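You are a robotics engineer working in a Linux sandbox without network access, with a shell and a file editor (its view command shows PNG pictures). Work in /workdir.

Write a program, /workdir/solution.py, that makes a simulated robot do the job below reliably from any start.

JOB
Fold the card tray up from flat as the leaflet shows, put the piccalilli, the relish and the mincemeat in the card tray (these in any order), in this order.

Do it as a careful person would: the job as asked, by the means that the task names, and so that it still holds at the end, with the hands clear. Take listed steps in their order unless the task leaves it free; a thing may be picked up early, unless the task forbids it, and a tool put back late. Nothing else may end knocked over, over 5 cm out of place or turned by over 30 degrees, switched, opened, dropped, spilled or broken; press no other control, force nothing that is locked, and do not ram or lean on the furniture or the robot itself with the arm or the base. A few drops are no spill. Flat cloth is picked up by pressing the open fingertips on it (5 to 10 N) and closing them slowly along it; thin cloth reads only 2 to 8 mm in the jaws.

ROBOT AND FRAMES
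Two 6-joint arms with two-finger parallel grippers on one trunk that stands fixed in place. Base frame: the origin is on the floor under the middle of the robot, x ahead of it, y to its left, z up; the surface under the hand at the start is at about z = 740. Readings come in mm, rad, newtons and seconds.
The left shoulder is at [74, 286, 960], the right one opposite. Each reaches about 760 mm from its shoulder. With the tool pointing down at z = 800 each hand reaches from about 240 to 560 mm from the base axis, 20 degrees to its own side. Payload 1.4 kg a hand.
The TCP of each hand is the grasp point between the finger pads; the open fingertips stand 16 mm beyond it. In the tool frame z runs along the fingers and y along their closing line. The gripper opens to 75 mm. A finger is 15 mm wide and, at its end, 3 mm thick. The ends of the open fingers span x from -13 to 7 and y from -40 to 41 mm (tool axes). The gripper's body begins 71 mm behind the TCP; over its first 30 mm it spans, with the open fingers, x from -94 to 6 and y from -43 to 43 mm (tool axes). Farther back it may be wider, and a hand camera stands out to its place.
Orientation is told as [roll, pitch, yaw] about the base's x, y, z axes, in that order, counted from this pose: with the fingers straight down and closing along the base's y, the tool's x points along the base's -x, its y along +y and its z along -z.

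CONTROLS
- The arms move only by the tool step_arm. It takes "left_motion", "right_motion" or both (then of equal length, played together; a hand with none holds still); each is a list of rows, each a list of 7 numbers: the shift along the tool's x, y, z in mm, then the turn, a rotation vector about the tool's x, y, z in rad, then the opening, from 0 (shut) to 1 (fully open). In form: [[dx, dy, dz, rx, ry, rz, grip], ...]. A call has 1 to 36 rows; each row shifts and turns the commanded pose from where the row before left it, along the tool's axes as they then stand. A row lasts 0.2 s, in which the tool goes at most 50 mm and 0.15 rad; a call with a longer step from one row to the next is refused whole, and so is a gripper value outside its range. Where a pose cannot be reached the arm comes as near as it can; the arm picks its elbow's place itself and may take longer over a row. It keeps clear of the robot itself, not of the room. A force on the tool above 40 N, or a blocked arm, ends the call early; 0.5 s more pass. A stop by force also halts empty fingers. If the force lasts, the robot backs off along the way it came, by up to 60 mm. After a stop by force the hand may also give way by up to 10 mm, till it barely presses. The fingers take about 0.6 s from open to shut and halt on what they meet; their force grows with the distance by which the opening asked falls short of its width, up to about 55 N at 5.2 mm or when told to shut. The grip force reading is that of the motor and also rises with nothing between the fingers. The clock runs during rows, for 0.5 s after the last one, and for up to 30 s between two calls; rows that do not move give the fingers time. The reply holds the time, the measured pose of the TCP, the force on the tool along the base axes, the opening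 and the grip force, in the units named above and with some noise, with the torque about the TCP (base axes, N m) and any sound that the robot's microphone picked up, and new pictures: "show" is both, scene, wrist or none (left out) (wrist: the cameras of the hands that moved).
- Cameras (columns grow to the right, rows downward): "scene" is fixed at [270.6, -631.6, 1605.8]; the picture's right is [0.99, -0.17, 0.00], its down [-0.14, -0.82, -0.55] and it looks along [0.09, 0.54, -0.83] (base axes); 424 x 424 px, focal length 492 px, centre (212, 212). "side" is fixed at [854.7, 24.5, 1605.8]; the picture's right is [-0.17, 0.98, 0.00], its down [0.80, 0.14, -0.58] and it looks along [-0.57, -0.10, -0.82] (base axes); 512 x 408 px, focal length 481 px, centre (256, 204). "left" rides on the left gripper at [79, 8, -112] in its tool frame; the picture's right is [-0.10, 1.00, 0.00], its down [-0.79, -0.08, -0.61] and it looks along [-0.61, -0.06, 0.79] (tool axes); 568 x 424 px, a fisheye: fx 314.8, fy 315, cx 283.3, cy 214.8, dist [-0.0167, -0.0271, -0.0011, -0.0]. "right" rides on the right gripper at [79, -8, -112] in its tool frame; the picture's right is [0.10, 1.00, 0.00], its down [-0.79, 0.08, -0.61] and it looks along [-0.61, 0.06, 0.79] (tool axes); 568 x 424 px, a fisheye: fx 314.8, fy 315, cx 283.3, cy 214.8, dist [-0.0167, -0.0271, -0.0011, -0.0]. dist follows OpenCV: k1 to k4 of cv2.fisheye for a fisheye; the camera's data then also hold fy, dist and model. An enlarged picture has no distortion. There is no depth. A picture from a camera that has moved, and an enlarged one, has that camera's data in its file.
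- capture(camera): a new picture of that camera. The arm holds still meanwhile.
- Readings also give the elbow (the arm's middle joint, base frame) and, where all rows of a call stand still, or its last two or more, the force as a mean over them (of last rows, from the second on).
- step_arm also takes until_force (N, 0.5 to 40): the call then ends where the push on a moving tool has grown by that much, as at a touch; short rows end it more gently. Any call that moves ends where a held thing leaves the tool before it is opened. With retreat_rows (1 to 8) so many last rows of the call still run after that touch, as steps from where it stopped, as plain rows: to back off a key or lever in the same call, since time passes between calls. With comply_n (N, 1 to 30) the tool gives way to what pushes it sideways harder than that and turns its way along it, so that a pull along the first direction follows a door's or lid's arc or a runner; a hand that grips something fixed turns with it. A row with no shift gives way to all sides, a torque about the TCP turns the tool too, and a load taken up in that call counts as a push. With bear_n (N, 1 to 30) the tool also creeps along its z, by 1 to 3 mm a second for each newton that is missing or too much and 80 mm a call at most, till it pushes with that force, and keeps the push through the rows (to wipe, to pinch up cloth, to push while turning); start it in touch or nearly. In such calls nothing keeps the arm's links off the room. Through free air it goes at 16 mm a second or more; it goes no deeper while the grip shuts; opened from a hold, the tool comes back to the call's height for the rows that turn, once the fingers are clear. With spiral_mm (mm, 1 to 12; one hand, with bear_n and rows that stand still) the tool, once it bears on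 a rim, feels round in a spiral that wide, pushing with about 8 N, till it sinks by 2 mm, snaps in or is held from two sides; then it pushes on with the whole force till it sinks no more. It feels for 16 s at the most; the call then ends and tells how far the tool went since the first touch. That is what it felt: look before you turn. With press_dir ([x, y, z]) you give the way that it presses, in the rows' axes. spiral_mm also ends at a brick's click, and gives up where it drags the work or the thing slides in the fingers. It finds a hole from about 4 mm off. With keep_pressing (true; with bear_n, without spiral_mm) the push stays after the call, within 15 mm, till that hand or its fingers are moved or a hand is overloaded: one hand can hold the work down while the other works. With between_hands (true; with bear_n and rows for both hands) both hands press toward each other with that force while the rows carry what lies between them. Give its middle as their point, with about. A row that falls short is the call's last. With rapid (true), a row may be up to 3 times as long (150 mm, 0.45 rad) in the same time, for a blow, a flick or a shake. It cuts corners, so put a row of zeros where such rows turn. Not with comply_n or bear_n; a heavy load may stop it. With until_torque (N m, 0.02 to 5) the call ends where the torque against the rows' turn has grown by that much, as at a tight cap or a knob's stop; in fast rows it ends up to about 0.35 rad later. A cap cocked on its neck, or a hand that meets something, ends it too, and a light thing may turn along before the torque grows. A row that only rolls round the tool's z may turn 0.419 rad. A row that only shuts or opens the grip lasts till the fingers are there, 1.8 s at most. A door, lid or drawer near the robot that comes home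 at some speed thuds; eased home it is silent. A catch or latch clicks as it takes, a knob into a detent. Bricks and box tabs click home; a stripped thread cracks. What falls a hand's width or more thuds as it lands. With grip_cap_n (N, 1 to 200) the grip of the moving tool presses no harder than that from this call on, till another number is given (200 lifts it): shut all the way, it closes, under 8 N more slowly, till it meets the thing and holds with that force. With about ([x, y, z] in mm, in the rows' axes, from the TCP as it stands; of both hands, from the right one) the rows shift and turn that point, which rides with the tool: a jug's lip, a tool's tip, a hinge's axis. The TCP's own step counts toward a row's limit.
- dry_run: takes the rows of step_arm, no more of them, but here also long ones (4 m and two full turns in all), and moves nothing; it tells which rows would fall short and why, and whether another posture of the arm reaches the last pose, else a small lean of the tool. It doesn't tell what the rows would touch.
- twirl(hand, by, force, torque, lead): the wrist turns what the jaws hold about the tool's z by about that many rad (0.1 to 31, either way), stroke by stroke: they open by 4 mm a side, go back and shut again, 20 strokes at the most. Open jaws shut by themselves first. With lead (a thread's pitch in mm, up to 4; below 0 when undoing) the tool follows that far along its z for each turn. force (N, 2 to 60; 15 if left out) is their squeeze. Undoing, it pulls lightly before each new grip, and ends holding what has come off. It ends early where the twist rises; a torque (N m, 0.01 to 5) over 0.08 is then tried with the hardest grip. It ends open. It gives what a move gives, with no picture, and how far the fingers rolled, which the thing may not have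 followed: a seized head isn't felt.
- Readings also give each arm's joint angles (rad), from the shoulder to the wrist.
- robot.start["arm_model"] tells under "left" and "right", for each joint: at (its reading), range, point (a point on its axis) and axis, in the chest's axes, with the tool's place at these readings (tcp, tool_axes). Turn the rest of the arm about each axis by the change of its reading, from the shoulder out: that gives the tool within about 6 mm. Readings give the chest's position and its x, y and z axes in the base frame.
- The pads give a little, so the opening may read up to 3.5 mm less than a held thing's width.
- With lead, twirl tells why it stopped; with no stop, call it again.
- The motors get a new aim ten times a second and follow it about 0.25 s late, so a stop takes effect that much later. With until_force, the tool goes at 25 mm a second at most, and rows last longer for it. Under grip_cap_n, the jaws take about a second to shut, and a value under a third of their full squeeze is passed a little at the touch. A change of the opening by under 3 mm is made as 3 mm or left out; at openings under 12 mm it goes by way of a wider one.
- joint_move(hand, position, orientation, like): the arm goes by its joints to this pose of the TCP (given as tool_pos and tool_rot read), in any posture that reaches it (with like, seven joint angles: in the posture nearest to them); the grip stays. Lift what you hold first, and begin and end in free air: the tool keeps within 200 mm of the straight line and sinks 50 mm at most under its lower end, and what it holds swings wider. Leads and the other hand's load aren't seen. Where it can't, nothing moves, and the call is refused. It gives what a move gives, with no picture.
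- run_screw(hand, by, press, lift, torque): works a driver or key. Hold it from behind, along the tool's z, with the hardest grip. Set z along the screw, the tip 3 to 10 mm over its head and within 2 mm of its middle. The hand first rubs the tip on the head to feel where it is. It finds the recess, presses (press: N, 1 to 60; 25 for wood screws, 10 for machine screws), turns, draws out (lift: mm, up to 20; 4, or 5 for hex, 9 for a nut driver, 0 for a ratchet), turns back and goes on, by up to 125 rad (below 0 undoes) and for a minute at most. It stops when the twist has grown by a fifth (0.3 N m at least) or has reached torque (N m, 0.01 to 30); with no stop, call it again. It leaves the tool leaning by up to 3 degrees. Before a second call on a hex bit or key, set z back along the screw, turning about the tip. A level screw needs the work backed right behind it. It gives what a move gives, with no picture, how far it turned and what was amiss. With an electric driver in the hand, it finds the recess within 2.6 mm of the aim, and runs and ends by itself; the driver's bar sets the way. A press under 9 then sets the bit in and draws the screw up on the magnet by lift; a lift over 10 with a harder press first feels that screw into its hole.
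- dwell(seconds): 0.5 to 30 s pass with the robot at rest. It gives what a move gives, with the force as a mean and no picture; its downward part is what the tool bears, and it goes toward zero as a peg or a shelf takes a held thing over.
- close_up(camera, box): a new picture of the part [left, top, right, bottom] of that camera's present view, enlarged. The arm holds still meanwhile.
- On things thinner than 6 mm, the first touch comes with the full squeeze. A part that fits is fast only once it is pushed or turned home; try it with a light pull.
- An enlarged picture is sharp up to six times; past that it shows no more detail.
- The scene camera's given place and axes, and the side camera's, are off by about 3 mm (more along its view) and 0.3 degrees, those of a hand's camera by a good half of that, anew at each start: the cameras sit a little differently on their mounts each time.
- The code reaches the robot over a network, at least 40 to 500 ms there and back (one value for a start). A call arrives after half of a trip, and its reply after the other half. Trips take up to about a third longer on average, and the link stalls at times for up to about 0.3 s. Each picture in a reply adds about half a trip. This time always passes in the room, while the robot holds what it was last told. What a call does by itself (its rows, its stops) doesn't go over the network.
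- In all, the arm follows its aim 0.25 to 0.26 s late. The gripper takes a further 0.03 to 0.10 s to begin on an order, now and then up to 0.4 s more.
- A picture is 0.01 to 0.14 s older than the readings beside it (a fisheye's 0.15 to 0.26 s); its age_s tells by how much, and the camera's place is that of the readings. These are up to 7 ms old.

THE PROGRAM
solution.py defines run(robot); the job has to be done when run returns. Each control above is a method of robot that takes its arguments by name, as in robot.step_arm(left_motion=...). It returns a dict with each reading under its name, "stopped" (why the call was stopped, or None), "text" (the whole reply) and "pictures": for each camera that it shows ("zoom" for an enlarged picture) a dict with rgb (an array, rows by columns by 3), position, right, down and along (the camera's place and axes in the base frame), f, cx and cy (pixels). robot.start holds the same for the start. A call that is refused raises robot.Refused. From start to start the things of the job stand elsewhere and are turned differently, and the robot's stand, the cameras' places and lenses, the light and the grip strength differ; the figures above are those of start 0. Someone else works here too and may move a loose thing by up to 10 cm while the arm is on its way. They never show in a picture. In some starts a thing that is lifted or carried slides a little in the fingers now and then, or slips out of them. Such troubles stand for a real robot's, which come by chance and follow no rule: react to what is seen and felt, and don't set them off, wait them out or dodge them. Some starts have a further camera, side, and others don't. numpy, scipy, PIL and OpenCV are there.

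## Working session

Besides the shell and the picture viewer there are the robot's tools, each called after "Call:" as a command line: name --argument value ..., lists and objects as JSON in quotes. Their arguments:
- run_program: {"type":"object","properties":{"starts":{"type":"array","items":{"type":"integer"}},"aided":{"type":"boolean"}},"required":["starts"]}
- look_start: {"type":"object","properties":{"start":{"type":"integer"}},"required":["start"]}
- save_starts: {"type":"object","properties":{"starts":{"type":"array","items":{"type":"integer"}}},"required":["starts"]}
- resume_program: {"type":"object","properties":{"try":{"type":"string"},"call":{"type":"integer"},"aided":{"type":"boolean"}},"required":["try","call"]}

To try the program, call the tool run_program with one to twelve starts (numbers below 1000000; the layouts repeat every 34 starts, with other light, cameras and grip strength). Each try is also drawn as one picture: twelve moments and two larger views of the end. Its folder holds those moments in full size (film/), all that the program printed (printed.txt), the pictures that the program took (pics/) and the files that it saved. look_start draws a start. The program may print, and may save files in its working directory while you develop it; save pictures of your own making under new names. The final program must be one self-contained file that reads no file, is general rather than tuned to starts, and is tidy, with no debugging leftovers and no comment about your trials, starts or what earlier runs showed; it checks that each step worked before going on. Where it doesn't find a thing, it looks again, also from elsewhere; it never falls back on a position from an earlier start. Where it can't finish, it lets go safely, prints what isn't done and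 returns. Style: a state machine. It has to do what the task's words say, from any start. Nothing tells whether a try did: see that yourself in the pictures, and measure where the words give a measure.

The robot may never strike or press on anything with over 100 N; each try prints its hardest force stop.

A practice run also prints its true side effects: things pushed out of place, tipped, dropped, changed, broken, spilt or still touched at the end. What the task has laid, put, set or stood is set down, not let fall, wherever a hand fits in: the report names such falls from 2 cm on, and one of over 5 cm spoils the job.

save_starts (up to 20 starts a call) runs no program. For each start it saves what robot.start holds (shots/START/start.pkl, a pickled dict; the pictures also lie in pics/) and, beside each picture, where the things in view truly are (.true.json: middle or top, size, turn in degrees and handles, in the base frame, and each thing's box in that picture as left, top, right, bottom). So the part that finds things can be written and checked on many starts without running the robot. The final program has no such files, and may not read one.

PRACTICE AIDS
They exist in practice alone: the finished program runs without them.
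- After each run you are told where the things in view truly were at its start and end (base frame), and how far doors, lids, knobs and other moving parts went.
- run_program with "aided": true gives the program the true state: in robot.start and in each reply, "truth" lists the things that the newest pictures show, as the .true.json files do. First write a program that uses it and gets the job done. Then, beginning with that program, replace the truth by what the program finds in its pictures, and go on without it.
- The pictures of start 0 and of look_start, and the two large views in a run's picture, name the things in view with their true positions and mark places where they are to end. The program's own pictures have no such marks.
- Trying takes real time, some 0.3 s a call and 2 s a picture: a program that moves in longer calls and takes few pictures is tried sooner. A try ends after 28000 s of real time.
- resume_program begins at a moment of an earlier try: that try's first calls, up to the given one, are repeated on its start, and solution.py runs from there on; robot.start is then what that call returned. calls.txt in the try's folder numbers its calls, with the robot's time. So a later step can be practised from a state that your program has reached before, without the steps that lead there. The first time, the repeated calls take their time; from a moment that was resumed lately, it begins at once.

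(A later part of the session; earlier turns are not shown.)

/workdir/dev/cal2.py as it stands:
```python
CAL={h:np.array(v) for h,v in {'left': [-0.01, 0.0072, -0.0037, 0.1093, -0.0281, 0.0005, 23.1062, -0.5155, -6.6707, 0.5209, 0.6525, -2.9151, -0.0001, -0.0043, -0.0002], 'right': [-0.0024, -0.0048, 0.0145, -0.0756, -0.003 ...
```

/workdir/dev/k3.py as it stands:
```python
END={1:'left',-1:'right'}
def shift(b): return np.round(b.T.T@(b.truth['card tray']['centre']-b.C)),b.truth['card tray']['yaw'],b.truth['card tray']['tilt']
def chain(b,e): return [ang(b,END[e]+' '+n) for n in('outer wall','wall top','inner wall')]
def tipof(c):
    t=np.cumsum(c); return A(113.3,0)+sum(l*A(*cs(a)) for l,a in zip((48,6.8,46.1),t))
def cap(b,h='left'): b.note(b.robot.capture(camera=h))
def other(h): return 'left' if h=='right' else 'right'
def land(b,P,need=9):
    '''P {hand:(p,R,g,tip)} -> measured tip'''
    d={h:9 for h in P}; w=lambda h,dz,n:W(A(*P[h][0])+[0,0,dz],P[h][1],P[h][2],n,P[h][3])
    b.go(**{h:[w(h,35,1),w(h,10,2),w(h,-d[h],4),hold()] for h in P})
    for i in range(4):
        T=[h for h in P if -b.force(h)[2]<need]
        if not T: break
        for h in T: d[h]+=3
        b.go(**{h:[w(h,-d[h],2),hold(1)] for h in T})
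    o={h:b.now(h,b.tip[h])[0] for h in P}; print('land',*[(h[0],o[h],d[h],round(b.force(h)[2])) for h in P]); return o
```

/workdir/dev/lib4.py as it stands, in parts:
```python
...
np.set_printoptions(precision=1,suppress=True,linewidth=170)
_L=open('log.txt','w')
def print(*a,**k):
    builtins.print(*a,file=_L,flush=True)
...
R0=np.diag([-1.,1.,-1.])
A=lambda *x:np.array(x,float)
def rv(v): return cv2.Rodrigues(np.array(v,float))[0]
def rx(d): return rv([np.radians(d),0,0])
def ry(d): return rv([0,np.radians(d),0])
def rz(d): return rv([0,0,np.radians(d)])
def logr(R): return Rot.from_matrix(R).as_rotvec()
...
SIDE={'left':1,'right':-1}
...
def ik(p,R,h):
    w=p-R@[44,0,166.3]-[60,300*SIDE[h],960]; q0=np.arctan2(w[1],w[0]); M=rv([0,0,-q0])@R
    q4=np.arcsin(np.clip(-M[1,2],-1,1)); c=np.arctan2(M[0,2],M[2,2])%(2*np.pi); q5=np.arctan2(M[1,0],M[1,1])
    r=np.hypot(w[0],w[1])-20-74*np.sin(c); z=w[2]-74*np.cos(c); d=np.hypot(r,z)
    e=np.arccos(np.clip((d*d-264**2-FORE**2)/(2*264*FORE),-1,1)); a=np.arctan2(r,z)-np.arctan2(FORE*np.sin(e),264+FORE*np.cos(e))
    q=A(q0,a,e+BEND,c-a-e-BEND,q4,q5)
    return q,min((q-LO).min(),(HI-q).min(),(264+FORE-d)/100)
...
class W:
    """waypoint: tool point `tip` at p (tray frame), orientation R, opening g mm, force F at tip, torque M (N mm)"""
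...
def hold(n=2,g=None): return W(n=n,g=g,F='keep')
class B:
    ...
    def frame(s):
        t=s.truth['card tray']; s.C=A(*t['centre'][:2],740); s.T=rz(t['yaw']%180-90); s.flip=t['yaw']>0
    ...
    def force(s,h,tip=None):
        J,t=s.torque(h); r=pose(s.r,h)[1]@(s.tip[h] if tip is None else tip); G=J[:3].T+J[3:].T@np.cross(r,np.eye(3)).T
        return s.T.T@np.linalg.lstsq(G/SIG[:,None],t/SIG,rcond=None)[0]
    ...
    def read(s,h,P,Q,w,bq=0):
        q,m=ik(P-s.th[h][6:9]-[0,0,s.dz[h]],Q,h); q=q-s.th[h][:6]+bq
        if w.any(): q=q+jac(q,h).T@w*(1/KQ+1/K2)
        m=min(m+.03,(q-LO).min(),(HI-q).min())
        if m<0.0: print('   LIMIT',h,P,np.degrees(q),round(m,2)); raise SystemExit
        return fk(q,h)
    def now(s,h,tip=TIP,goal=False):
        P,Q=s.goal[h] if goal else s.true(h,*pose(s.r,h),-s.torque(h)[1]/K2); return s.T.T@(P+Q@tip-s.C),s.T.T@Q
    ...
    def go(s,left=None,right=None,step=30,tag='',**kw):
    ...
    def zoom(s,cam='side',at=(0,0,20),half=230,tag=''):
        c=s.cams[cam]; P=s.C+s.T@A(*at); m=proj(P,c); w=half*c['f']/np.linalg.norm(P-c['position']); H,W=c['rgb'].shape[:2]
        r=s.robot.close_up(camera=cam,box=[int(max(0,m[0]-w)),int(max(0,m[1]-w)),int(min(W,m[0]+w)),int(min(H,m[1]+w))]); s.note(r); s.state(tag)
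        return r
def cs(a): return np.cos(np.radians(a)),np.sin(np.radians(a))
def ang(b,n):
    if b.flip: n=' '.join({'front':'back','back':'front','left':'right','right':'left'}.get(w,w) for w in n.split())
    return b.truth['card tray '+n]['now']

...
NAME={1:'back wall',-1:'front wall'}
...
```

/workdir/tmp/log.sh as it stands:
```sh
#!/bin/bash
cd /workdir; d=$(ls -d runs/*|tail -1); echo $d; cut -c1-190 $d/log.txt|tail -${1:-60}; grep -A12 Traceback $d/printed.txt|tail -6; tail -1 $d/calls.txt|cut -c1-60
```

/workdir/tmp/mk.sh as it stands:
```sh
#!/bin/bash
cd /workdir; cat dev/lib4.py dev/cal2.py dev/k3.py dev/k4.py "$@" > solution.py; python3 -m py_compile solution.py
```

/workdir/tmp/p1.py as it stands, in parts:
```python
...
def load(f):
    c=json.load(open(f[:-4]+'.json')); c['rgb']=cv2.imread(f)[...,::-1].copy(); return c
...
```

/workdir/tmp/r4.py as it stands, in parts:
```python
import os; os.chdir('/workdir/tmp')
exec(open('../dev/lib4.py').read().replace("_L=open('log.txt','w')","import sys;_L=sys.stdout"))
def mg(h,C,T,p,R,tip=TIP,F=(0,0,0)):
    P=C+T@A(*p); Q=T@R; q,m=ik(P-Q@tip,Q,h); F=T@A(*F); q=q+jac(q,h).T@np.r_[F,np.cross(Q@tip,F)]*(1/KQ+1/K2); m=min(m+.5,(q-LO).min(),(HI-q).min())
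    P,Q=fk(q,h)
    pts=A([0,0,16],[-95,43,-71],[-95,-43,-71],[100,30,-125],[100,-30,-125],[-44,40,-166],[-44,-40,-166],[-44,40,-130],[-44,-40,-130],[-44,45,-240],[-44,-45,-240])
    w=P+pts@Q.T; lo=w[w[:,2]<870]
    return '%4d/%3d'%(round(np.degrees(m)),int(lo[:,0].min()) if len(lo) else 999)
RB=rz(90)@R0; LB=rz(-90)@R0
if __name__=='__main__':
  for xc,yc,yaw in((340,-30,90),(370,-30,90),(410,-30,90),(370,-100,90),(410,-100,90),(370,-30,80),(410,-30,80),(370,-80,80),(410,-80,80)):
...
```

View /workdir/tmp/a.png

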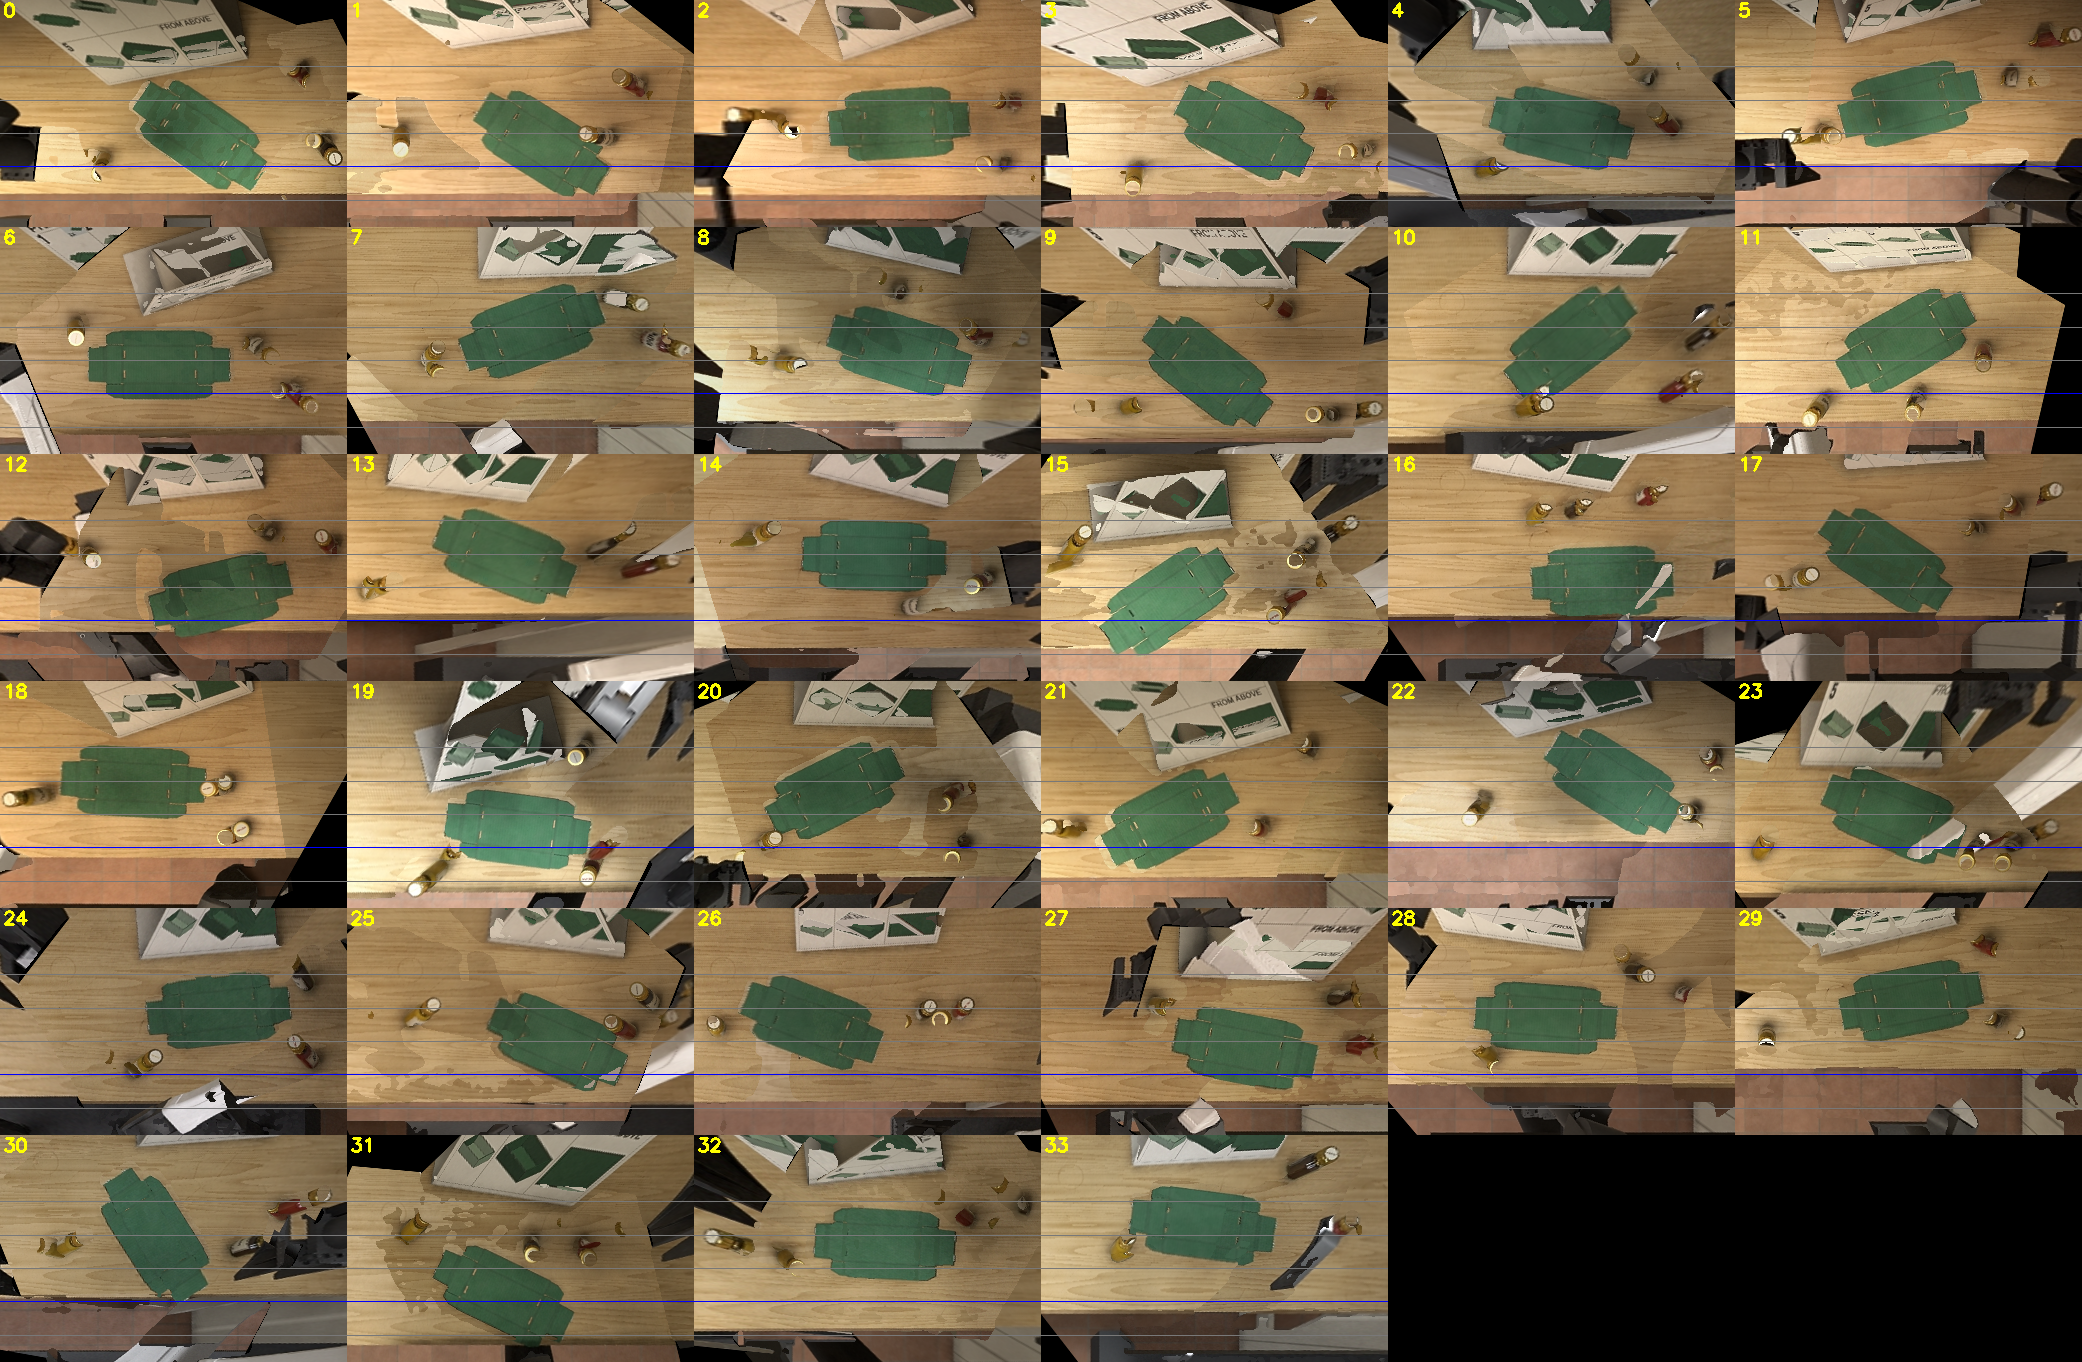

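```bash
cd /workdir
cat > tmp/r5.py <<'E'
exec(open('/workdir/tmp/r4.py').read().split("if __name__")[0])
for xc,yc,yaw in((390,0,90),(390,-60,90),(410,-60,90),(450,-60,90),(390,0,75),(390,-60,75),(410,-60,75),(450,-60,75),(390,0,105),(390,40,105)):
    C=A(xc,yc,740);T=rz(yaw-90); t=A(1,-21,16); XL=rx(-20); XR=rx(20)
    print(xc,yc,yaw,'hold',mg('right',C,T,(75,0,3),ry(5)@XR@RB,F=(-3,0,-20)),'push',mg('left',C,T,(-105,0,0),ry(-6)@LB,t,(10,0,-6)),
     '45',mg('left',C,T,(-58,0,114),ry(10)@XL@LB,t,(7,0,-4)),'pin',mg('left',C,T,(-66,0,42),ry(-40)@XL@LB),'75',mg('left',C,T,(22,0,127),ry(-15)@XL@LB),
     'fo',*[mg('left',C,T,(-44,0,16),ry(a)@XL@LB)[:4] for a in(35,47)],'bp',*[mg('right',C,T,(66,0,16),ry(a)@XR@RB)[:4] for a in(10,20)],'bo',mg('right',C,T,(42,0,16),ry(-48)@XR@RB))
print()
for xc,yc,yaw in((350,0,90),(350,40,105),(370,40,105),(370,80,105),(370,0,115),(350,-60,90),(350,-60,75),(370,-60,75),(370,-100,75),(370,-60,65)):
    C=A(xc,yc,740);T=rz(yaw-90)
    print(xc,yc,yaw,'foL',*[mg('left',C,T,(-44,0,16),ry(a)@rx(-x)@LB)[:4] for a in(35,47) for x in(0,20)],'foR',*[mg('right',C,T,(-44,0,16),ry(a)@rx(x)@RB)[:4] for a in(35,47) for x in(0,20)],'bpL',*[mg('left',C,T,(66,0,16),ry(a)@XL@LB)[:4] for a in(10,20,30)],'bpR',*[mg('right',C,T,(66,0,16),ry(a)@XR@RB)[:4] for a in(10,20,30)])
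E
python3 tmp/r5.py
```

```text
390 0 90 hold   32/414 push   62/286 45   42/401 pin   39/217 75   54/412 fo   13  -18 bp   27    1 bo   50/266
390 -60 90 hold   37/414 push   51/285 45   36/399 pin   53/217 75   49/412 fo   -4  -14 bp   33   11 bo   38/266
410 -60 90 hold   32/434 push   50/306 45   32/420 pin   55/237 75   47/432 fo   -5  -15 bp   27   -3 bo   42/286
450 -60 90 hold   19/475 push   45/348 45   21/461 pin   60/277 75   41/472 fo   -7  -23 bp    5   -3 bo   50/326
390 0 75 hold   42/382 push   65/268 45   36/405 pin   29/208 75   52/411 fo   -5  -25 bp   40   24 bo   56/265
390 -60 75 hold   46/382 push   61/266 45   30/403 pin   42/208 75   48/411 fo  -13  -23 bp   43   27 bo   43/265
410 -60 75 hold   42/402 push   60/287 45   25/423 pin   44/228 75   45/431 fo  -14  -24 bp   39   21 bo   47/285
450 -60 75 hold   32/442 push   57/329 45    6/463 pin   50/268 75   38/471 fo  -15  -38 bp   27    3 bo   54/325
390 0 105 hold   21/400 push   51/263 45   46/396 pin   53/206 75   55/411 fo   31   12 bp   10   -5 bo   46/276
390 40 105 hold    7/397 push   58/263 45   48/398 pin   43/206 75   57/411 fo   31   13 bp    5   -6 bo   51/276

350 0 90 foL   -3   24  -24    3 foR   -3   24  -24    3 bpL   38   19   -6 bpR   38   19   -6
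350 40 105 foL   13   41   -5   25 foR  -19    3  -28  -22 bpL   50   37   21 bpR   19   -2  -11
370 40 105 foL    7   36  -21   19 foR  -20   -7  -28  -23 bpL   47   32   15 bpR    6   -3  -18
370 80 105 foL   12   35   -7   18 foR  -19  -11  -30  -21 bpL   48   33   16 bpR    7  -10  -32
370 0 115 foL    9   48  -14   36 foR  -22   -6  -31  -28 bpL   52   41   28 bpR   10   -8  -16
350 -60 90 foL  -14   19  -23  -11 foR    8   26  -13    7 bpL   31    5   -3 bpR   41   24    3
350 -60 75 foL  -19   -2  -27  -21 foR   15   40   -2   24 bpL    9   -1  -16 bpR   51   37   22
370 -60 75 foL  -19  -12  -28  -22 foR   10   36  -11   19 bpL    6   -3  -25 bpR   47   33   15
370 -100 75 foL  -18  -10  -38  -20 foR   13   34   -5   17 bpL    5  -17  -39 bpR   48   33   16
370 -60 65 foL  -21  -17  -30  -27 foR   16   47    0   33 bpL    3  -12  -35 bpR   54   42   28
```

```bash
cd /workdir; cat > dev/k5.py <<'E'
YAW={'right':rz(90)@R0,'left':rz(-90)@R0}
def walls(b): return [ang(b,NAME[s]) for s in(1,-1)]
def wpose(h,s,a,hinge=None,Y=0,g=0,n=3,ov=30,F=None,M=0,xl=20,side=0):
    """pinch of long wall s at world angle a"""
    x,z=hinge or (s*56,1.5); c,sn=cs(a); r=48.5-ov
    return W((x+s*(r*c+side*sn),Y+SIDE[h]*(r-18.5)*np.tan(np.radians(xl)),z+r*sn-side*c),ry(s*(90-a))@rx(-SIDE[h]*xl)@YAW[h],g,n,None,F,(0,-s*M,0))
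def roll_up(b,N=10,h='left'):
    b.frame(); o=other(h); w=42; tip=A(1,-SIDE[h]*w/2,16); RH=ry(5)@rx(-20*SIDE[o])@YAW[o]; ht=A(7,0,16)
    def wk(x,z,ph,F=None,n=3): return W((x,0,z),ry(ph)@YAW[h],w,n,tip,None if F is None else (F[0],0,F[1]))
    def ho(z,F=None,n=3): return W((*p[:2],z),RH,0,n,ht,F)
    L=land(b,{h:((-113,0,0),ry(-6)@YAW[h],w,tip),o:((84,0,3),RH,0,ht)}); p,q=L[o],L[h]; z0=q[2]
    b.go(**{h:[wk(q[0],z0,-6,(0,-6),2),wk(-105,z0,-6,(N*.8,-6),5),hold()],o:[ho(p[2],(0,0,-21),2),ho(p[2],(-N*.5,0,-21),5),hold()]},tag='push')
    dx=b.now(h,tip)[0][0]+105
    if dx>12: raise SystemExit
    def arc(th,n=3,k=1):
        c,s=cs(th); n_=N*k*.85; t=min(2.2,th/15*2.2)*k
        return wk(56.5-161.5*c+dx,z0+161.5*s,np.interp(th,[0,20],[-6,0]),(n_*c+t*s,-n_*s+t*c),n)
    for ths in((2,5,10),(15,21,27),(35,44)):
        b.go(**{h:[arc(t) for t in ths]+[hold(1)]}); cap(b,h); a=walls(b); print('th',ths[-1],a,b.now(h,tip)[0],b.force(h),*shift(b))
        if a[0]<ths[-1]*.4-2: raise SystemExit
    b.go(**{h:[arc(32,k=.6),arc(20,k=.2),wk(-125+dx,55,0),hold(1)]}); cap(b,h); print('rel',walls(b),*shift(b))
    hinge=lambda t:(56.5+dx-113*cs(t)[0],1.5+113*cs(t)[1])
    b.go(**{h:[wpose(h,-1,48,hinge(15),g=75,ov=-10,side=12),wpose(h,-1,48,hinge(15),g=75,side=12),wpose(h,-1,48,hinge(17),n=6),hold(2)]},tag='pinch'); cap(b,h); print('pinch',walls(b),*shift(b))
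    b.go(**{h:[wpose(h,-1,a,hinge(t),F=(2.5*cs(t)[1],0,0)) for t,a in((30,52),(45,60),(60,68),(78,78))]+[hold(2)]},tag='roll'); cap(b,h); print('roll',walls(b),*shift(b)); b.zoom()
    b.go(**{h:[wpose(h,-1,a,hinge(t)) for t,a in((60,70),(42,62))]})
    b.go(**{o:[ho(p[2],None,2),W(p+[10,-10,40]),W(p+[20,-150,110])]})
    b.go(**{h:[wpose(h,-1,a,hinge(t),M=250) for t,a in((28,70),(14,85))]+[wpose(h,-1,105,hinge(0),M=300,F=(0,0,-4)),hold(1)]},tag='lay'); cap(b,h); print('lay',walls(b),*shift(b))
    b.go(**{h:[wpose(h,-1,65,hinge(0),n=6),wpose(h,-1,65,hinge(0),g=45),hold(2),wpose(h,-1,65,hinge(0),g=45,ov=-30),W((-80,200,140),YAW[h])]}); cap(b,h); print('rel',walls(b),*shift(b))
def overbend(b,s,top,h='right',dx=0):
    b.frame(); a=ang(b,NAME[s]); a1=max(a,72 if s>0 else 55); sd=40*np.sin(np.radians(a1-a))*.6
    b.go(**{h:[wpose(h,s,a1,g=55,ov=-50,side=sd),wpose(h,s,a1,g=55,ov=0,side=sd),wpose(h,s,a1,g=55,ov=32,side=sd),wpose(h,s,a1,n=6,ov=32),hold(2)]},tag='pinch'); cap(b,h); print('pinch',walls(b),*shift(b))
    b.go(**{h:[wpose(h,s,x,(s*56+dx,1.5),M=300,F=(0,0,-4),n=4) for x in(100,top)]+[hold(5)]},tag='over'); cap(b,h); print('over',walls(b),*shift(b)); b.zoom()
    b.go(**{h:[wpose(h,s,x,n=4) for x in(110,85)]+[wpose(h,s,85,g=45),hold(2),wpose(h,s,85,g=45,ov=-40)]}); cap(b,h); print('rel',walls(b),*shift(b))
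E
cat > dev/e30.py <<'E'
def run(robot):
    b=B(robot,CAL,(3.1,3.4)); b.frame()
    b.go(left=[W((-60,220,130))],right=[W((60,-200,130))])
    b.go(left=[W((-90,200,110),YAW['left'])],right=[W((84,-180,110),rx(20)@YAW['right'])])
    b.go(right=[W((84,0,40))],left=[W((-95,100,40),g=42),W((-95,0,40))])
    roll_up(b); overbend(b,1,142); overbend(b,-1,135,dx=-15); b.zoom()
E
tmp/mk.sh dev/k5.py dev/e30.py
```

```text
(no output)
```

Call:
resume_program --try "030_start2" --call 15 --aided true

```text
start 2: the program ran to its end; ended at 56 s after 11 calls; force stops 0; side effects: fete tray front is still touched; fete tray back is still touched; picture: runs/053_start2/film.png
truly, at the start (base frame, mm): card tray middle [433.0, -54.0, 741.0], turned 94.0 degrees; piccalilli middle [446.0, 307.0, 775.0], turned -116.0 degrees; card tray inside top [429.0, -54.0, 743.0], turned 94.0 degrees; relish middle [494.0, -391.0, 775.0], turned -99.0 degrees; mincemeat middle [315.0, -364.0, 775.0], turned -59.0 degrees; card tray right back ear middle [345.0, 75.0, 741.0], turned to -0.0 degrees (shut 90.0, open 0.0); card tray back wall middle [353.0, -60.0, 741.0], turned to -0.0 degrees (shut 90.0, open 0.0); card tray right outer wall middle [424.0, 83.0, 741.0], turned to 0.0 degrees (shut 90.0, open 0.0); card tray right wall top middle [422.0, 110.0, 741.0], turned to -0.0 degrees (shut 90.0, open 0.0); card tray right inner wall middle [420.0, 137.0, 741.0], turned to -0.0 degrees (shut 90.0, open 0.0); card tray left back ear middle [363.0, -194.0, 741.0], turned to 0.0 degrees (shut 90.0, open 0.0); card tray left inner wall middle [446.0, -245.0, 741.0], turned to -0.0 degrees (shut 90.0, open 0.0); card tray right front ear middle [503.0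, 85.0, 741.0], turned to 0.0 degrees (shut 90.0, open 0.0); card tray left wall top middle [445.0, -219.0, 741.0], turned to -0.0 degrees (shut 90.0, open 0.0); card tray left outer wall middle [443.0, -191.0, 741.0], turned to 0.0 degrees (shut 90.0, open 0.0); card tray front wall middle [514.0, -49.0, 741.0], turned to -0.0 degrees (shut 90.0, open 0.0)
truly, at the end (base frame, mm): card tray middle [377.0, -52.0, 764.0], turned 70.0 degrees; piccalilli middle [446.0, 307.0, 775.0], turned -116.0 degrees; card tray inside top [374.0, -51.0, 767.0], turned 70.0 degrees; relish middle [494.0, -391.0, 775.0], turned -99.0 degrees; mincemeat middle [315.0, -364.0, 775.0], turned -59.0 degrees; card tray front wall middle [449.0, -78.0, 742.0], turned to 22.8 degrees (shut 90.0, open 0.0); card tray back wall middle [309.0, -26.0, 798.0], turned to 5.0 degrees (shut 90.0, open 0.0); card tray left back ear middle [263.0, -153.0, 797.0], turned to 0.0 degrees (shut 90.0, open 0.0); card tray left front ear middle [401.0, -204.0, 742.0], turned to 0.1 degrees (shut 90.0, open 0.0); card tray right front ear middle [494.0, 49.0, 742.0], turned to 0.1 degrees (shut 90.0, open 0.0); card tray right back ear middle [356.0, 99.0, 797.0], turned to 0.0 degrees (shut 90.0, open 0.0); card tray left outer wall middle [330.0, -181.0, 764.0], turned to 0.4 degrees (shut 90.0, open 0.0); card tray right outer wall middle [425.0, 77.0, 764.0], turned to 0.4 degrees (shut 90.0, open 0.0); card tray left wall top middle [320.0, -206.0, 765.0], turned to -0.0 degrees (shut 90.0, open 0.0); card tray right wall top middle [434.0, 103.0, 765.0], turned to 0.0 degrees (shut 90.0, open 0.0); card tray left inner wall middle [311.0, -232.0, 765.0], turned to -0.0 degrees (shut 90.0, open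 0.0)
truly, parts that move: card tray right back ear turns from 90 (shut) to 0 (open) degrees: -0 at the start, -0 to -0 on the way, 0 at the end; card tray back wall turns from 90 (shut) to 0 (open) degrees: -0 at the start, -0 to 5 on the way, 5 at the end; card tray right outer wall turns from 90 (shut) to 0 (open) degrees: 0 at the start, 0 to 0.4 on the way, 0.4 at the end; card tray right wall top turns from 90 (shut) to 0 (open) degrees: -0 at the start, -0 to -0 on the way, 0 at the end; card tray right inner wall turns from 90 (shut) to 0 (open) degrees: -0 at the start, -0 to -0 on the way, -0 at the end; card tray left back ear turns from 90 (shut) to 0 (open) degrees: 0 at the start, 0 to 0 on the way, 0 at the end; card tray left inner wall turns from 90 (shut) to 0 (open) degrees: -0 at the start, -0 to -0 on the way, -0 at the end; card tray right front ear turns from 90 (shut) to 0 (open) degrees: 0 at the start, 0 to 0.1 on the way, 0.1 at the end
```

```bash
/workdir/tmp/log.sh
```

```text
runs/053_start2
land ('l', array([-113. ,   -0.1,    1.3]), 9, -14) ('r', array([82.7, -2.7,  2.1]), 9, -10)
push l p [-106.6    1.6    1.7] e [-1.6  1.6  0.4] ea [0.3 0.1 0.2] F [10.5 -0.8 -3.7] w 43.0 gf 4.0 
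push r p [85.   0.7  2.4] e [2.2 3.4 0.3] ea [ 1.1 -0.4  0.1] F [ -7.5  -2.9 -17.5] w 0.0 gf 0.1 
th 10 [8.8, 2.2] [-104.6    2.3   29.2] [11.  -1.4  2.5] [ 1.  0. 11.] 70.0 9
  TEXT ['left hand out of reach, approached as far as the arm can: row 9 (row 9: the arm would meet the other arm; short by 5.0 mm and 0.0 rad)']
26 56.0 s step_arm
```

```bash
cd /workdir; cat > dev/e32.py <<'E'
import re,time
def run(robot):
    b=B(robot,CAL,(3.1,3.4)); b.frame()
    b.go(left=[W((-60,220,130))],right=[W((60,-200,130))])
    rng=np.random.default_rng(1); out=[]; shown=0
    def rnd(h,y,x=None):
        for i in range(200):
            s=SIDE[h]; R=ry(rng.uniform(-45,35))@rx(-s*rng.uniform(-15,40))@rz(s*rng.choice([0,-90,-90,rng.uniform(-110,50)]))@R0
            p=A(x or rng.uniform(300,500),y,rng.uniform(750,900))
            yield p,R
    def row(a,c): return [float(x) for x in(*(a[1].T@(c[0]-a[0])),*logr(a[1].T@c[1]),0.5)]
    Z=[0,0,0,0,0,0,.5]
    def probe(h,fixed,start,d,n=30):
        o=other(h); cur=b.cmd; far=(A(330,330*SIDE[h],900),R0)
        rows={h:[row(cur[h],far),Z,row(far,start)]+[[float(x) for x in start[1].T@d]+[0,0,0,.5]]*n,o:[Z,row(cur[o],fixed)]+[Z]*(n+1)}
        try: t=robot.dry_run(**{k+'_motion':v for k,v in rows.items()})['text']
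        except robot.Refused as e: return
        out.append((h,fixed,start,d,t))
    for i in range(420):
        h=('left','right')[i%2]; o=other(h)
        for fixed in rnd(o,rng.uniform(-120,120)):
            if ik(*fixed,o)[1]>.1: break
        for p,R in rnd(h,0):
            y0=fixed[0][1]+SIDE[h]*rng.uniform(200,330); p[1]=y0
            if min(ik(p+[0,-SIDE[h]*k,0],R,h)[1] for k in(0,100,200,300))>.03: break
        probe(h,fixed,(p,R),A(0,-10*SIDE[h],0),32)
    for i in range(160):
        h=('left','right')[i%2]; o=other(h); s=SIDE[h]
        for k in range(300):
            R=ry(rng.uniform(-65,10))@rx(-s*rng.uniform(-10,40))@rz(s*rng.choice([0,-90,rng.uniform(-110,50)]))@R0; p=A(430,s*rng.uniform(-100,220),rng.uniform(745,860))
            if min(ik(p-[k,0,0],R,h)[1] for k in(0,100,180))>.03: break
        probe(h,(A(330,-420*s,900),R0),(p,R),A(-8,0,0),32)
    pickle.dump(out,open('probe.pkl','wb')); print(len(out)); print(out[0][4]); print(out[-1][4])
E
tmp/mk.sh dev/k5.py dev/e32.py
```

```text
(no output)
```

Call:
resume_program --try "030_start2" --call 15

```text
start 2: the program crashed; ended at 36 s after 3 calls; force stops 0; side effects: none; picture: runs/054_start2/film.png
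truly, at the start (base frame, mm): card tray middle [433.0, -54.0, 741.0], turned 94.0 degrees; piccalilli middle [446.0, 307.0, 775.0], turned -116.0 degrees; card tray inside top [429.0, -54.0, 743.0], turned 94.0 degrees; relish middle [494.0, -391.0, 775.0], turned -99.0 degrees; mincemeat middle [315.0, -364.0, 775.0], turned -59.0 degrees; card tray right back ear middle [345.0, 75.0, 741.0], turned to -0.0 degrees (shut 90.0, open 0.0); card tray back wall middle [353.0, -60.0, 741.0], turned to -0.0 degrees (shut 90.0, open 0.0); card tray right outer wall middle [424.0, 83.0, 741.0], turned to 0.0 degrees (shut 90.0, open 0.0); card tray right wall top middle [422.0, 110.0, 741.0], turned to -0.0 degrees (shut 90.0, open 0.0); card tray right inner wall middle [420.0, 137.0, 741.0], turned to -0.0 degrees (shut 90.0, open 0.0); card tray left back ear middle [363.0, -194.0, 741.0], turned to 0.0 degrees (shut 90.0, open 0.0); card tray left inner wall middle [446.0, -245.0, 741.0], turned to -0.0 degrees (shut 90.0, open 0.0); card tray right front ear middle [503.0, 85.0, 741.0], turned to 0.0 degrees (shut 90.0, open 0.0); card tray left wall top middle [445.0, -219.0, 741.0], turned to -0.0 degrees (shut 90.0, open 0.0); card tray left outer wall middle [443.0, -191.0, 741.0], turned to 0.0 degrees (shut 90.0, open 0.0); card tray front wall middle [514.0, -49.0, 741.0], turned to -0.0 degrees (shut 90.0, open 0.0)
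truly, at the end (base frame, mm): card tray middle [373.0, -50.0, 741.0], turned 70.0 degrees; piccalilli middle [446.0, 307.0, 775.0], turned -116.0 degrees; card tray inside top [369.0, -49.0, 743.0], turned 70.0 degrees; relish middle [494.0, -391.0, 775.0], turned -99.0 degrees; mincemeat middle [315.0, -364.0, 775.0], turned -59.0 degrees; card tray right outer wall middle [420.0, 79.0, 742.0], turned to 0.2 degrees (shut 90.0, open 0.0); card tray left outer wall middle [325.0, -179.0, 742.0], turned to 0.0 degrees (shut 90.0, open 0.0); card tray right wall top middle [430.0, 105.0, 742.0], turned to 0.0 degrees (shut 90.0, open 0.0); card tray left back ear middle [252.0, -149.0, 742.0], turned to 0.0 degrees (shut 90.0, open 0.0); card tray right back ear middle [345.0, 104.0, 742.0], turned to 0.0 degrees (shut 90.0, open 0.0); card tray left wall top middle [316.0, -205.0, 742.0], turned to -0.0 degrees (shut 90.0, open 0.0); card tray right inner wall middle [439.0, 130.0, 742.0], turned to -0.0 degrees (shut 90.0, open 0.0); card tray left inner wall middle [306.0, -230.0, 742.0], turned to -0.0 degrees (shut 90.0, open 0.0); card tray right front ear middle [494.0, 49.0, 742.0], turned to 0.0 degrees (shut 90.0, open 0.0); card tray back wall middle [297.0, -22.0, 742.0], turned to 0.0 degrees (shut 90.0, open 0.0); card tray left front ear middle [401.0, -203.0, 742.0], turned to 0.0 degrees (shut 90.0, open 0.0)
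truly, parts that move: card tray right back ear turns from 90 (shut) to 0 (open) degrees: -0 at the start, -0 to -0 on the way, 0 at the end; card tray back wall turns from 90 (shut) to 0 (open) degrees: -0 at the start, -0 to -0 on the way, 0 at the end; card tray right outer wall turns from 90 (shut) to 0 (open) degrees: 0 at the start, 0 to 0.2 on the way, 0.2 at the end; card tray right wall top turns from 90 (shut) to 0 (open) degrees: -0 at the start, -0 to -0 on the way, 0 at the end; card tray right inner wall turns from 90 (shut) to 0 (open) degrees: -0 at the start, -0 to -0 on the way, -0 at the end; card tray left back ear turns from 90 (shut) to 0 (open) degrees: 0 at the start, 0 to 0 on the way, 0 at the end; card tray left inner wall turns from 90 (shut) to 0 (open) degrees: -0 at the start, -0 to -0 on the way, -0 at the end; card tray right front ear turns from 90 (shut) to 0 (open) degrees: 0 at the start, 0 to 0 on the way, 0 at the end
Traceback (most recent call last):
  File "solution.py", line 233, in run
    b=B(robot,CAL,(3.1,3.4)); b.frame()
                              ~~~~~~~^^
  File "solution.py", line 64, in frame
    t=s.truth['card tray']; s.C=A(*t['centre'][:2],740); s.T=rz(t['yaw']%180-90); s.flip=t['yaw']>0
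      ~~~~~~~^^^^^^^^^^^^^
KeyError: 'card tray'
```

```bash
/workdir/tmp/log.sh
```

```text
runs/054_start2
    b=B(robot,CAL,(3.1,3.4)); b.frame()
                              ~~~~~~~^^
  File "solution.py", line 64, in frame
    t=s.truth['card tray']; s.C=A(*t['centre'][:2],740); s.T=rz(t['yaw']%180-90); s.flip=t['yaw']>0
      ~~~~~~~^^^^^^^^^^^^^
KeyError: 'card tray'
18 35.3 s capture
```

Call:
resume_program --try "030_start2" --call 15 --aided true

```text
start 2: the program ran to its end; ended at 240 s after 584 calls; force stops 0; side effects: none; picture: runs/055_start2/film.png
truly, at the start (base frame, mm): card tray middle [433.0, -54.0, 741.0], turned 94.0 degrees; piccalilli middle [446.0, 307.0, 775.0], turned -116.0 degrees; card tray inside top [429.0, -54.0, 743.0], turned 94.0 degrees; relish middle [494.0, -391.0, 775.0], turned -99.0 degrees; mincemeat middle [315.0, -364.0, 775.0], turned -59.0 degrees; card tray right back ear middle [345.0, 75.0, 741.0], turned to -0.0 degrees (shut 90.0, open 0.0); card tray back wall middle [353.0, -60.0, 741.0], turned to -0.0 degrees (shut 90.0, open 0.0); card tray right outer wall middle [424.0, 83.0, 741.0], turned to 0.0 degrees (shut 90.0, open 0.0); card tray right wall top middle [422.0, 110.0, 741.0], turned to -0.0 degrees (shut 90.0, open 0.0); card tray right inner wall middle [420.0, 137.0, 741.0], turned to -0.0 degrees (shut 90.0, open 0.0); card tray left back ear middle [363.0, -194.0, 741.0], turned to 0.0 degrees (shut 90.0, open 0.0); card tray left inner wall middle [446.0, -245.0, 741.0], turned to -0.0 degrees (shut 90.0, open 0.0); card tray right front ear middle [503.0, 85.0, 741.0], turned to 0.0 degrees (shut 90.0, open 0.0); card tray left wall top middle [445.0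, -219.0, 741.0], turned to -0.0 degrees (shut 90.0, open 0.0); card tray left outer wall middle [443.0, -191.0, 741.0], turned to 0.0 degrees (shut 90.0, open 0.0); card tray front wall middle [514.0, -49.0, 741.0], turned to -0.0 degrees (shut 90.0, open 0.0)
truly, at the end (base frame, mm): card tray middle [373.0, -50.0, 741.0], turned 70.0 degrees; piccalilli middle [446.0, 307.0, 775.0], turned -116.0 degrees; card tray inside top [369.0, -49.0, 743.0], turned 70.0 degrees; relish middle [494.0, -391.0, 775.0], turned -99.0 degrees; mincemeat middle [315.0, -364.0, 775.0], turned -59.0 degrees; card tray right inner wall middle [439.0, 130.0, 742.0], turned to -0.0 degrees (shut 90.0, open 0.0); card tray left inner wall middle [306.0, -230.0, 742.0], turned to -0.0 degrees (shut 90.0, open 0.0); card tray left front ear middle [401.0, -203.0, 742.0], turned to 0.0 degrees (shut 90.0, open 0.0); card tray left wall top middle [316.0, -205.0, 742.0], turned to -0.0 degrees (shut 90.0, open 0.0); card tray right wall top middle [430.0, 105.0, 742.0], turned to 0.0 degrees (shut 90.0, open 0.0); card tray right back ear middle [345.0, 104.0, 742.0], turned to 0.0 degrees (shut 90.0, open 0.0); card tray left outer wall middle [325.0, -179.0, 742.0], turned to 0.0 degrees (shut 90.0, open 0.0); card tray right outer wall middle [420.0, 79.0, 742.0], turned to 0.2 degrees (shut 90.0, open 0.0); card tray left back ear middle [252.0, -149.0, 742.0], turned to 0.0 degrees (shut 90.0, open 0.0); card tray right front ear middle [494.0, 49.0, 742.0], turned to 0.0 degrees (shut 90.0, open 0.0); card tray front wall middle [448.0, -78.0, 742.0], turned to 0.0 degrees (shut 90.0, open 0.0)
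truly, parts that move: card tray right back ear turns from 90 (shut) to 0 (open) degrees: -0 at the start, -0 to -0 on the way, 0 at the end; card tray back wall turns from 90 (shut) to 0 (open) degrees: -0 at the start, -0 to -0 on the way, 0 at the end; card tray right outer wall turns from 90 (shut) to 0 (open) degrees: 0 at the start, 0 to 0.2 on the way, 0.2 at the end; card tray right wall top turns from 90 (shut) to 0 (open) degrees: -0 at the start, -0 to -0 on the way, 0 at the end; card tray right inner wall turns from 90 (shut) to 0 (open) degrees: -0 at the start, -0 to -0 on the way, -0 at the end; card tray left back ear turns from 90 (shut) to 0 (open) degrees: 0 at the start, 0 to 0 on the way, 0 at the end; card tray left inner wall turns from 90 (shut) to 0 (open) degrees: -0 at the start, -0 to -0 on the way, -0 at the end; card tray right front ear turns from 90 (shut) to 0 (open) degrees: 0 at the start, 0 to 0 on the way, 0 at the end
```

```bash
/workdir/tmp/log.sh; cd /workdir; d=$(ls -d runs/*|tail -1); cp $d/probe.pkl tmp/; python3 - <<'E'
import pickle,collections,re
o=pickle.load(open('tmp/probe.pkl','rb'))
print(collections.Counter(re.sub(r'[\d.]+','#',x[4])[:110] for x in o).most_common(8)); print(o[3][4][:600])
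E
```

```text
runs/055_start2
580
left hand would fall short: row 26, 27, 28, 29, 30, 31, 32, 33, 34, 35 (row 26: the arm would meet the other arm; short by 6.0 mm and 0.0 rad; another posture of the arm reaches the last pos
right hand would fall short: row 22, 23, 24, 25, 26, 27, 28, 29, 30, 31, 32, 33, 34, 35 (row 22: the arm would meet the robot's body; short by 9.0 mm and 0.0 rad; no clear posture reaches th
599 239.5 s dry_run
[('every row is in reach', 96), ('left hand would fall short: row #, #, #, #, #, #, #, #, #, #, #, #, #, #, #, # (row #: the arm would meet the ', 15), ('left hand would fall short: row #, #, #, #, #, #, #, #, #, #, #, #, #, #, #, #, #, #, # (row #: the arm would ', 14), ('right hand would fall short: row #, #, #, #, #, #, #, #, #, #, #, #, #, #, #, #, # (row #: the arm would meet ', 13), ('right hand would fall short: row #, #, #, #, #, #, #, #, #, #, #, #, # (row #: the arm would meet the other ar', 13), ('right hand would fall short: row #, #, #, #, #, #, #, #, #, #, #, #, #, #, #, #, #, #, #, #, #, #, #, #, #, #,', 13), ('left hand would fall short: row #, #, #, #, #, #, #, #, #, #, #, # (row #: the arm would meet the other arm; s', 11), ('left hand would fall short: row #, #, #, #, #, #, #, #, #, #, #, #, # (row #: the arm would meet the other arm', 11)]
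right hand would fall short: row 29, 30, 31, 32, 33, 34, 35 (row 29: the arm would meet the other arm; short by 9.0 mm and 0.0 rad; another posture of the arm reaches the last pose)
```

```bash
cd /workdir
cat > tmp/fitc.py <<'E'
import os,re,pickle; os.chdir('/workdir/tmp')
exec(open('../dev/lib4.py').read().replace("_L=open('log.txt','w')","import sys;_L=sys.stdout"))
from scipy.optimize import least_squares
o=pickle.load(open('probe.pkl','rb')); ARM=[];BODY=[];FREE=[]
for h,fixed,start,d,t in o:
    if t.startswith('every'): FREE.append((h,fixed,(start[0]+32*d,start[1]))); continue
    if t.count('would fall short')>1 or not t.startswith(h): continue
    m=re.search(r'\(row (\d+): ([^;]*); short by ([\d.]+) mm and ([\d.]+)',t)
    if not m: continue
    k=int(m[1])
    if k<5: continue
    L=np.linalg.norm(d); p=start[0]+d*(k-3)-d/L*min(float(m[3]),L)
    if 'other arm' in m[2]: ARM.append((h,fixed,(p,start[1])))
    elif 'body' in m[2]: BODY.append((h,(p,start[1])))
def frames(P,R,h):
    q=ik(P,R,h)[0]; Z=rv([0,0,q[0]]); b=A(60,300*SIDE[h],960); a,c=q[1],q[1]+q[2]
    S=b+Z@[20,0,0]; U=Z@rv([0,a,0]); E=S+U@[0,0,264]; Fo=Z@rv([0,c,0]); W4=E+Fo@[-60,0,245]; L=Z@rv([0,c+q[3],0]); W5=W4+L@[0,0,74]
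    assert np.linalg.norm(W5+R@[44,0,166.3]-P)<1,(W5+R@[44,0,166.3]-P)
    return [(S,U),(E,Fo),(W4,L),(P,R)]
def segd(a0,a1,b0,b1):
    u,v,w=a1-a0,b1-b0,a0-b0; D=lambda x,y:(x*y).sum(-1)
    a,b,c,d,e=D(u,u)+1e-9,D(u,v),D(v,v)+1e-9,D(u,w),D(v,w); s=np.clip((b*e-c*d)/(a*c-b*b+1e-6),0,1); t=np.clip((b*s+e)/c,0,1); s=np.clip((b*t-d)/a,0,1)
    return np.linalg.norm(w+s[...,None]*u-t[...,None]*v,axis=-1)
CAPS=np.array([[0,0,0,0,0,0,264,45],[1,0,0,0,-60,0,60,48],[1,-60,0,60,-60,0,245,35],[2,0,0,0,0,0,74,45],[3,-44,0,-166,-44,0,-100,42],[3,-44,-20,-85,-44,20,-85,45],[3,-44,0,-70,0,0,5,20],[3,0,0,-120,80,0,-125,28]],float)
def world(F,C):
    O=np.array([[f[int(k)][0] for k in C[:,0]] for f in F]); R=np.array([[f[int(k)][1] for k in C[:,0]] for f in F]); return O,R
def clear(Wa,Wb,C,full=False):
    pa=[Wa[0]+np.einsum('ncij,cj->nci',Wa[1],C[:,k:k+3]) for k in(1,4)]; pb=[Wb[0]+np.einsum('ncij,cj->nci',Wb[1],C[:,k:k+3]) for k in(1,4)]
    d=segd(pa[0][:,:,None],pa[1][:,:,None],pb[0][:,None],pb[1][:,None])-C[:,7][:,None]-C[:,7][None]
    return d if full else d.min((1,2))
if __name__=='__main__':
    print(len(ARM),len(BODY),len(FREE))
    oth=lambda h:'left' if h=='right' else 'right'
    Wa=world([frames(*m,h) for h,f,m in ARM],CAPS); Wb=world([frames(*f,oth(h)) for h,f,m in ARM],CAPS)
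    d=clear(Wa,Wb,CAPS); print('init',np.percentile(d,[5,25,50,75,95]))
    def res(x):
        C=CAPS.copy(); C[:,1:]+=x.reshape(-1,7); return np.r_[clear(Wa,Wb,C),x*.04]
    x=np.zeros((len(CAPS),7)); x[:,6]=np.median(d)/2
    r=least_squares(res,x.ravel(),loss='soft_l1',f_scale=3); C=CAPS.copy(); C[:,1:]+=r.x.reshape(-1,7); print(np.round(C)); d=clear(Wa,Wb,C); print('fit',np.percentile(d,[1,5,25,50,75,95,99]))
    D=clear(Wa,Wb,C,True); import collections; print(collections.Counter(tuple(sorted(np.unravel_index(x.argmin(),x.shape))) for x in D))
    np.save('caps.npy',C)
E
python3 tmp/fitc.py 2>&1 | sed 's/np.int64//g'
```

```text
343 128 96
init [-49.  -20.5  -2.9  14.8  43.7]
[[   0.    0.    0.   -0.    2.    1.  264.   47.]
 [   1.  -32.   -8.  -29.  -74.    3.   18.   79.]
 [   1. -109.   -3.   71.  -58.   -0.  259.   49.]
 [   2.  -61.   -2.   29.  -67.    1.   80.   33.]
 [   3.  -52.   12. -162.  -38.   14. -142.   22.]
 [   3.  -89.  -48.  -81.  -95.   28.  -60.    5.]
 [   3.  -77.  -21.  -98.  138.   54.  122.    3.]
 [   3.    0.    2. -117.   99.   -3. -120.    5.]]
fit [-12.4  -8.5  -2.7   0.    2.5  10.8  18.2]
Counter({((2), (3)): 80, ((3), (5)): 68, ((3), (3)): 62, ((5), (6)): 35, ((2), (5)): 19, ((3), (7)): 15, ((6), (6)): 12, ((3), (4)): 11, ((5), (5)): 10, ((4), (5)): 10, ((1), (2)): 5, ((6), (7)): 4, ((4), (7)): 3, ((1), (3)): 3, ((2), (7)): 3, ((5), (7)): 1, ((0), (2)): 1, ((3), (6)): 1})
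```

```bash
cd /workdir; cat > tmp/fitc2.py <<'E'
exec(open('/workdir/tmp/fitc.py').read().split("if __name__")[0])
oth=lambda h:'left' if h=='right' else 'right'
C0=np.array([[0,0,0,0,0,0,264,45],[1,-20,0,-10,-70,0,30,65],[1,-80,0,60,-60,0,245,45],[1,-60,-25,245,-60,25,245,40],[2,-65,0,20,-65,0,80,35],[2,0,0,0,-40,0,74,25],[3,-44,0,-166,-44,0,-110,28],[3,-85,-35,-75,-85,35,-75,12],[3,-10,-35,-85,-10,35,-85,12],[3,-80,0,-65,-5,0,10,10],[3,0,0,-60,0,0,10,18],[3,10,0,-115,90,0,-125,15]],float)
S=[(frames(*m,h),frames(*f,oth(h))) for h,f,m in ARM]
Fr=[(frames(*m,h),frames(*f,oth(h))) for h,f,m in FREE if abs(f[0][1])<200]+[(frames(m[0]+[0,25*SIDE[h],0],m[1],h),frames(*f,oth(h))) for h,f,m in ARM]
Wa,Wb,Va,Vb=[world([s[i] for s in X],C0) for X in(S,Fr) for i in(0,1)]
def res(x):
    C=C0.copy(); C[:,1:]+=x.reshape(-1,7); return np.r_[clear(Wa,Wb,C),np.minimum(clear(Va,Vb,C),0),x*.06]
best=None; rng=np.random.default_rng(0)
for k in range(3):
    r=least_squares(res,rng.normal(0,6*(k>0),C0[:,1:].size),loss='soft_l1',f_scale=3,max_nfev=25)
    if best is None or r.cost<best.cost: best=r
C=C0.copy(); C[:,1:]+=best.x.reshape(-1,7); print(np.round(C).astype(int).tolist()); print('fit',np.percentile(clear(Wa,Wb,C),[1,5,25,50,75,95,99])); np.save('caps.npy',C)
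WB=world([frames(*m,h) for h,m in BODY],C)
def plat(W,C,x):
    t=np.linspace(0,1,6)[:,None,None,None]; a,b=[W[0]+np.einsum('ncij,cj->nci',W[1],C[:,k:k+3]) for k in(1,4)]; p=a+(b-a)*t
    dx,dz=p[...,0]-x[0],p[...,2]-x[1]; d=np.where((dx>0)|(dz>0),np.hypot(np.maximum(dx,0),np.maximum(dz,0)),np.maximum(dx,dz))-C[:,7]
    return d[:,:,2:].min((0,2))
r=least_squares(lambda x:plat(WB,C,x),[170,860],loss='soft_l1',f_scale=3); print(r.x,np.percentile(plat(WB,C,r.x),[1,5,25,50,75,95,99]))
E
time python3 tmp/fitc2.py
```

```text
[[0, 0, 0, 0, 3, -3, 264, 48], [1, -42, 5, -30, -72, -2, 9, 86], [1, -63, -4, 59, -43, 2, 244, 29], [1, -67, -1, 244, -58, 2, 258, 46], [2, -73, 1, 51, -75, 1, 81, 30], [2, 0, 3, 1, -40, -14, 59, 16], [3, -53, 13, -202, -41, -6, -140, 26], [3, -99, -40, -81, -89, 45, -71, 3], [3, -18, -45, -79, -15, 49, -86, 2], [3, -100, 0, -56, -2, 7, 3, 1], [3, -16, -10, -48, 16, 6, -1, 0], [3, 10, 1, -112, 92, 2, -123, 2]]
fit [-8.7 -5.  -1.7  0.1  2.   7.6 11.1]
[167.5 868.8] [-23.9 -19.4  -5.8   0.5   3.7  17.8  31.4]
real	2m20.481s
user	2m0.952s
sys	0m25.247s
```

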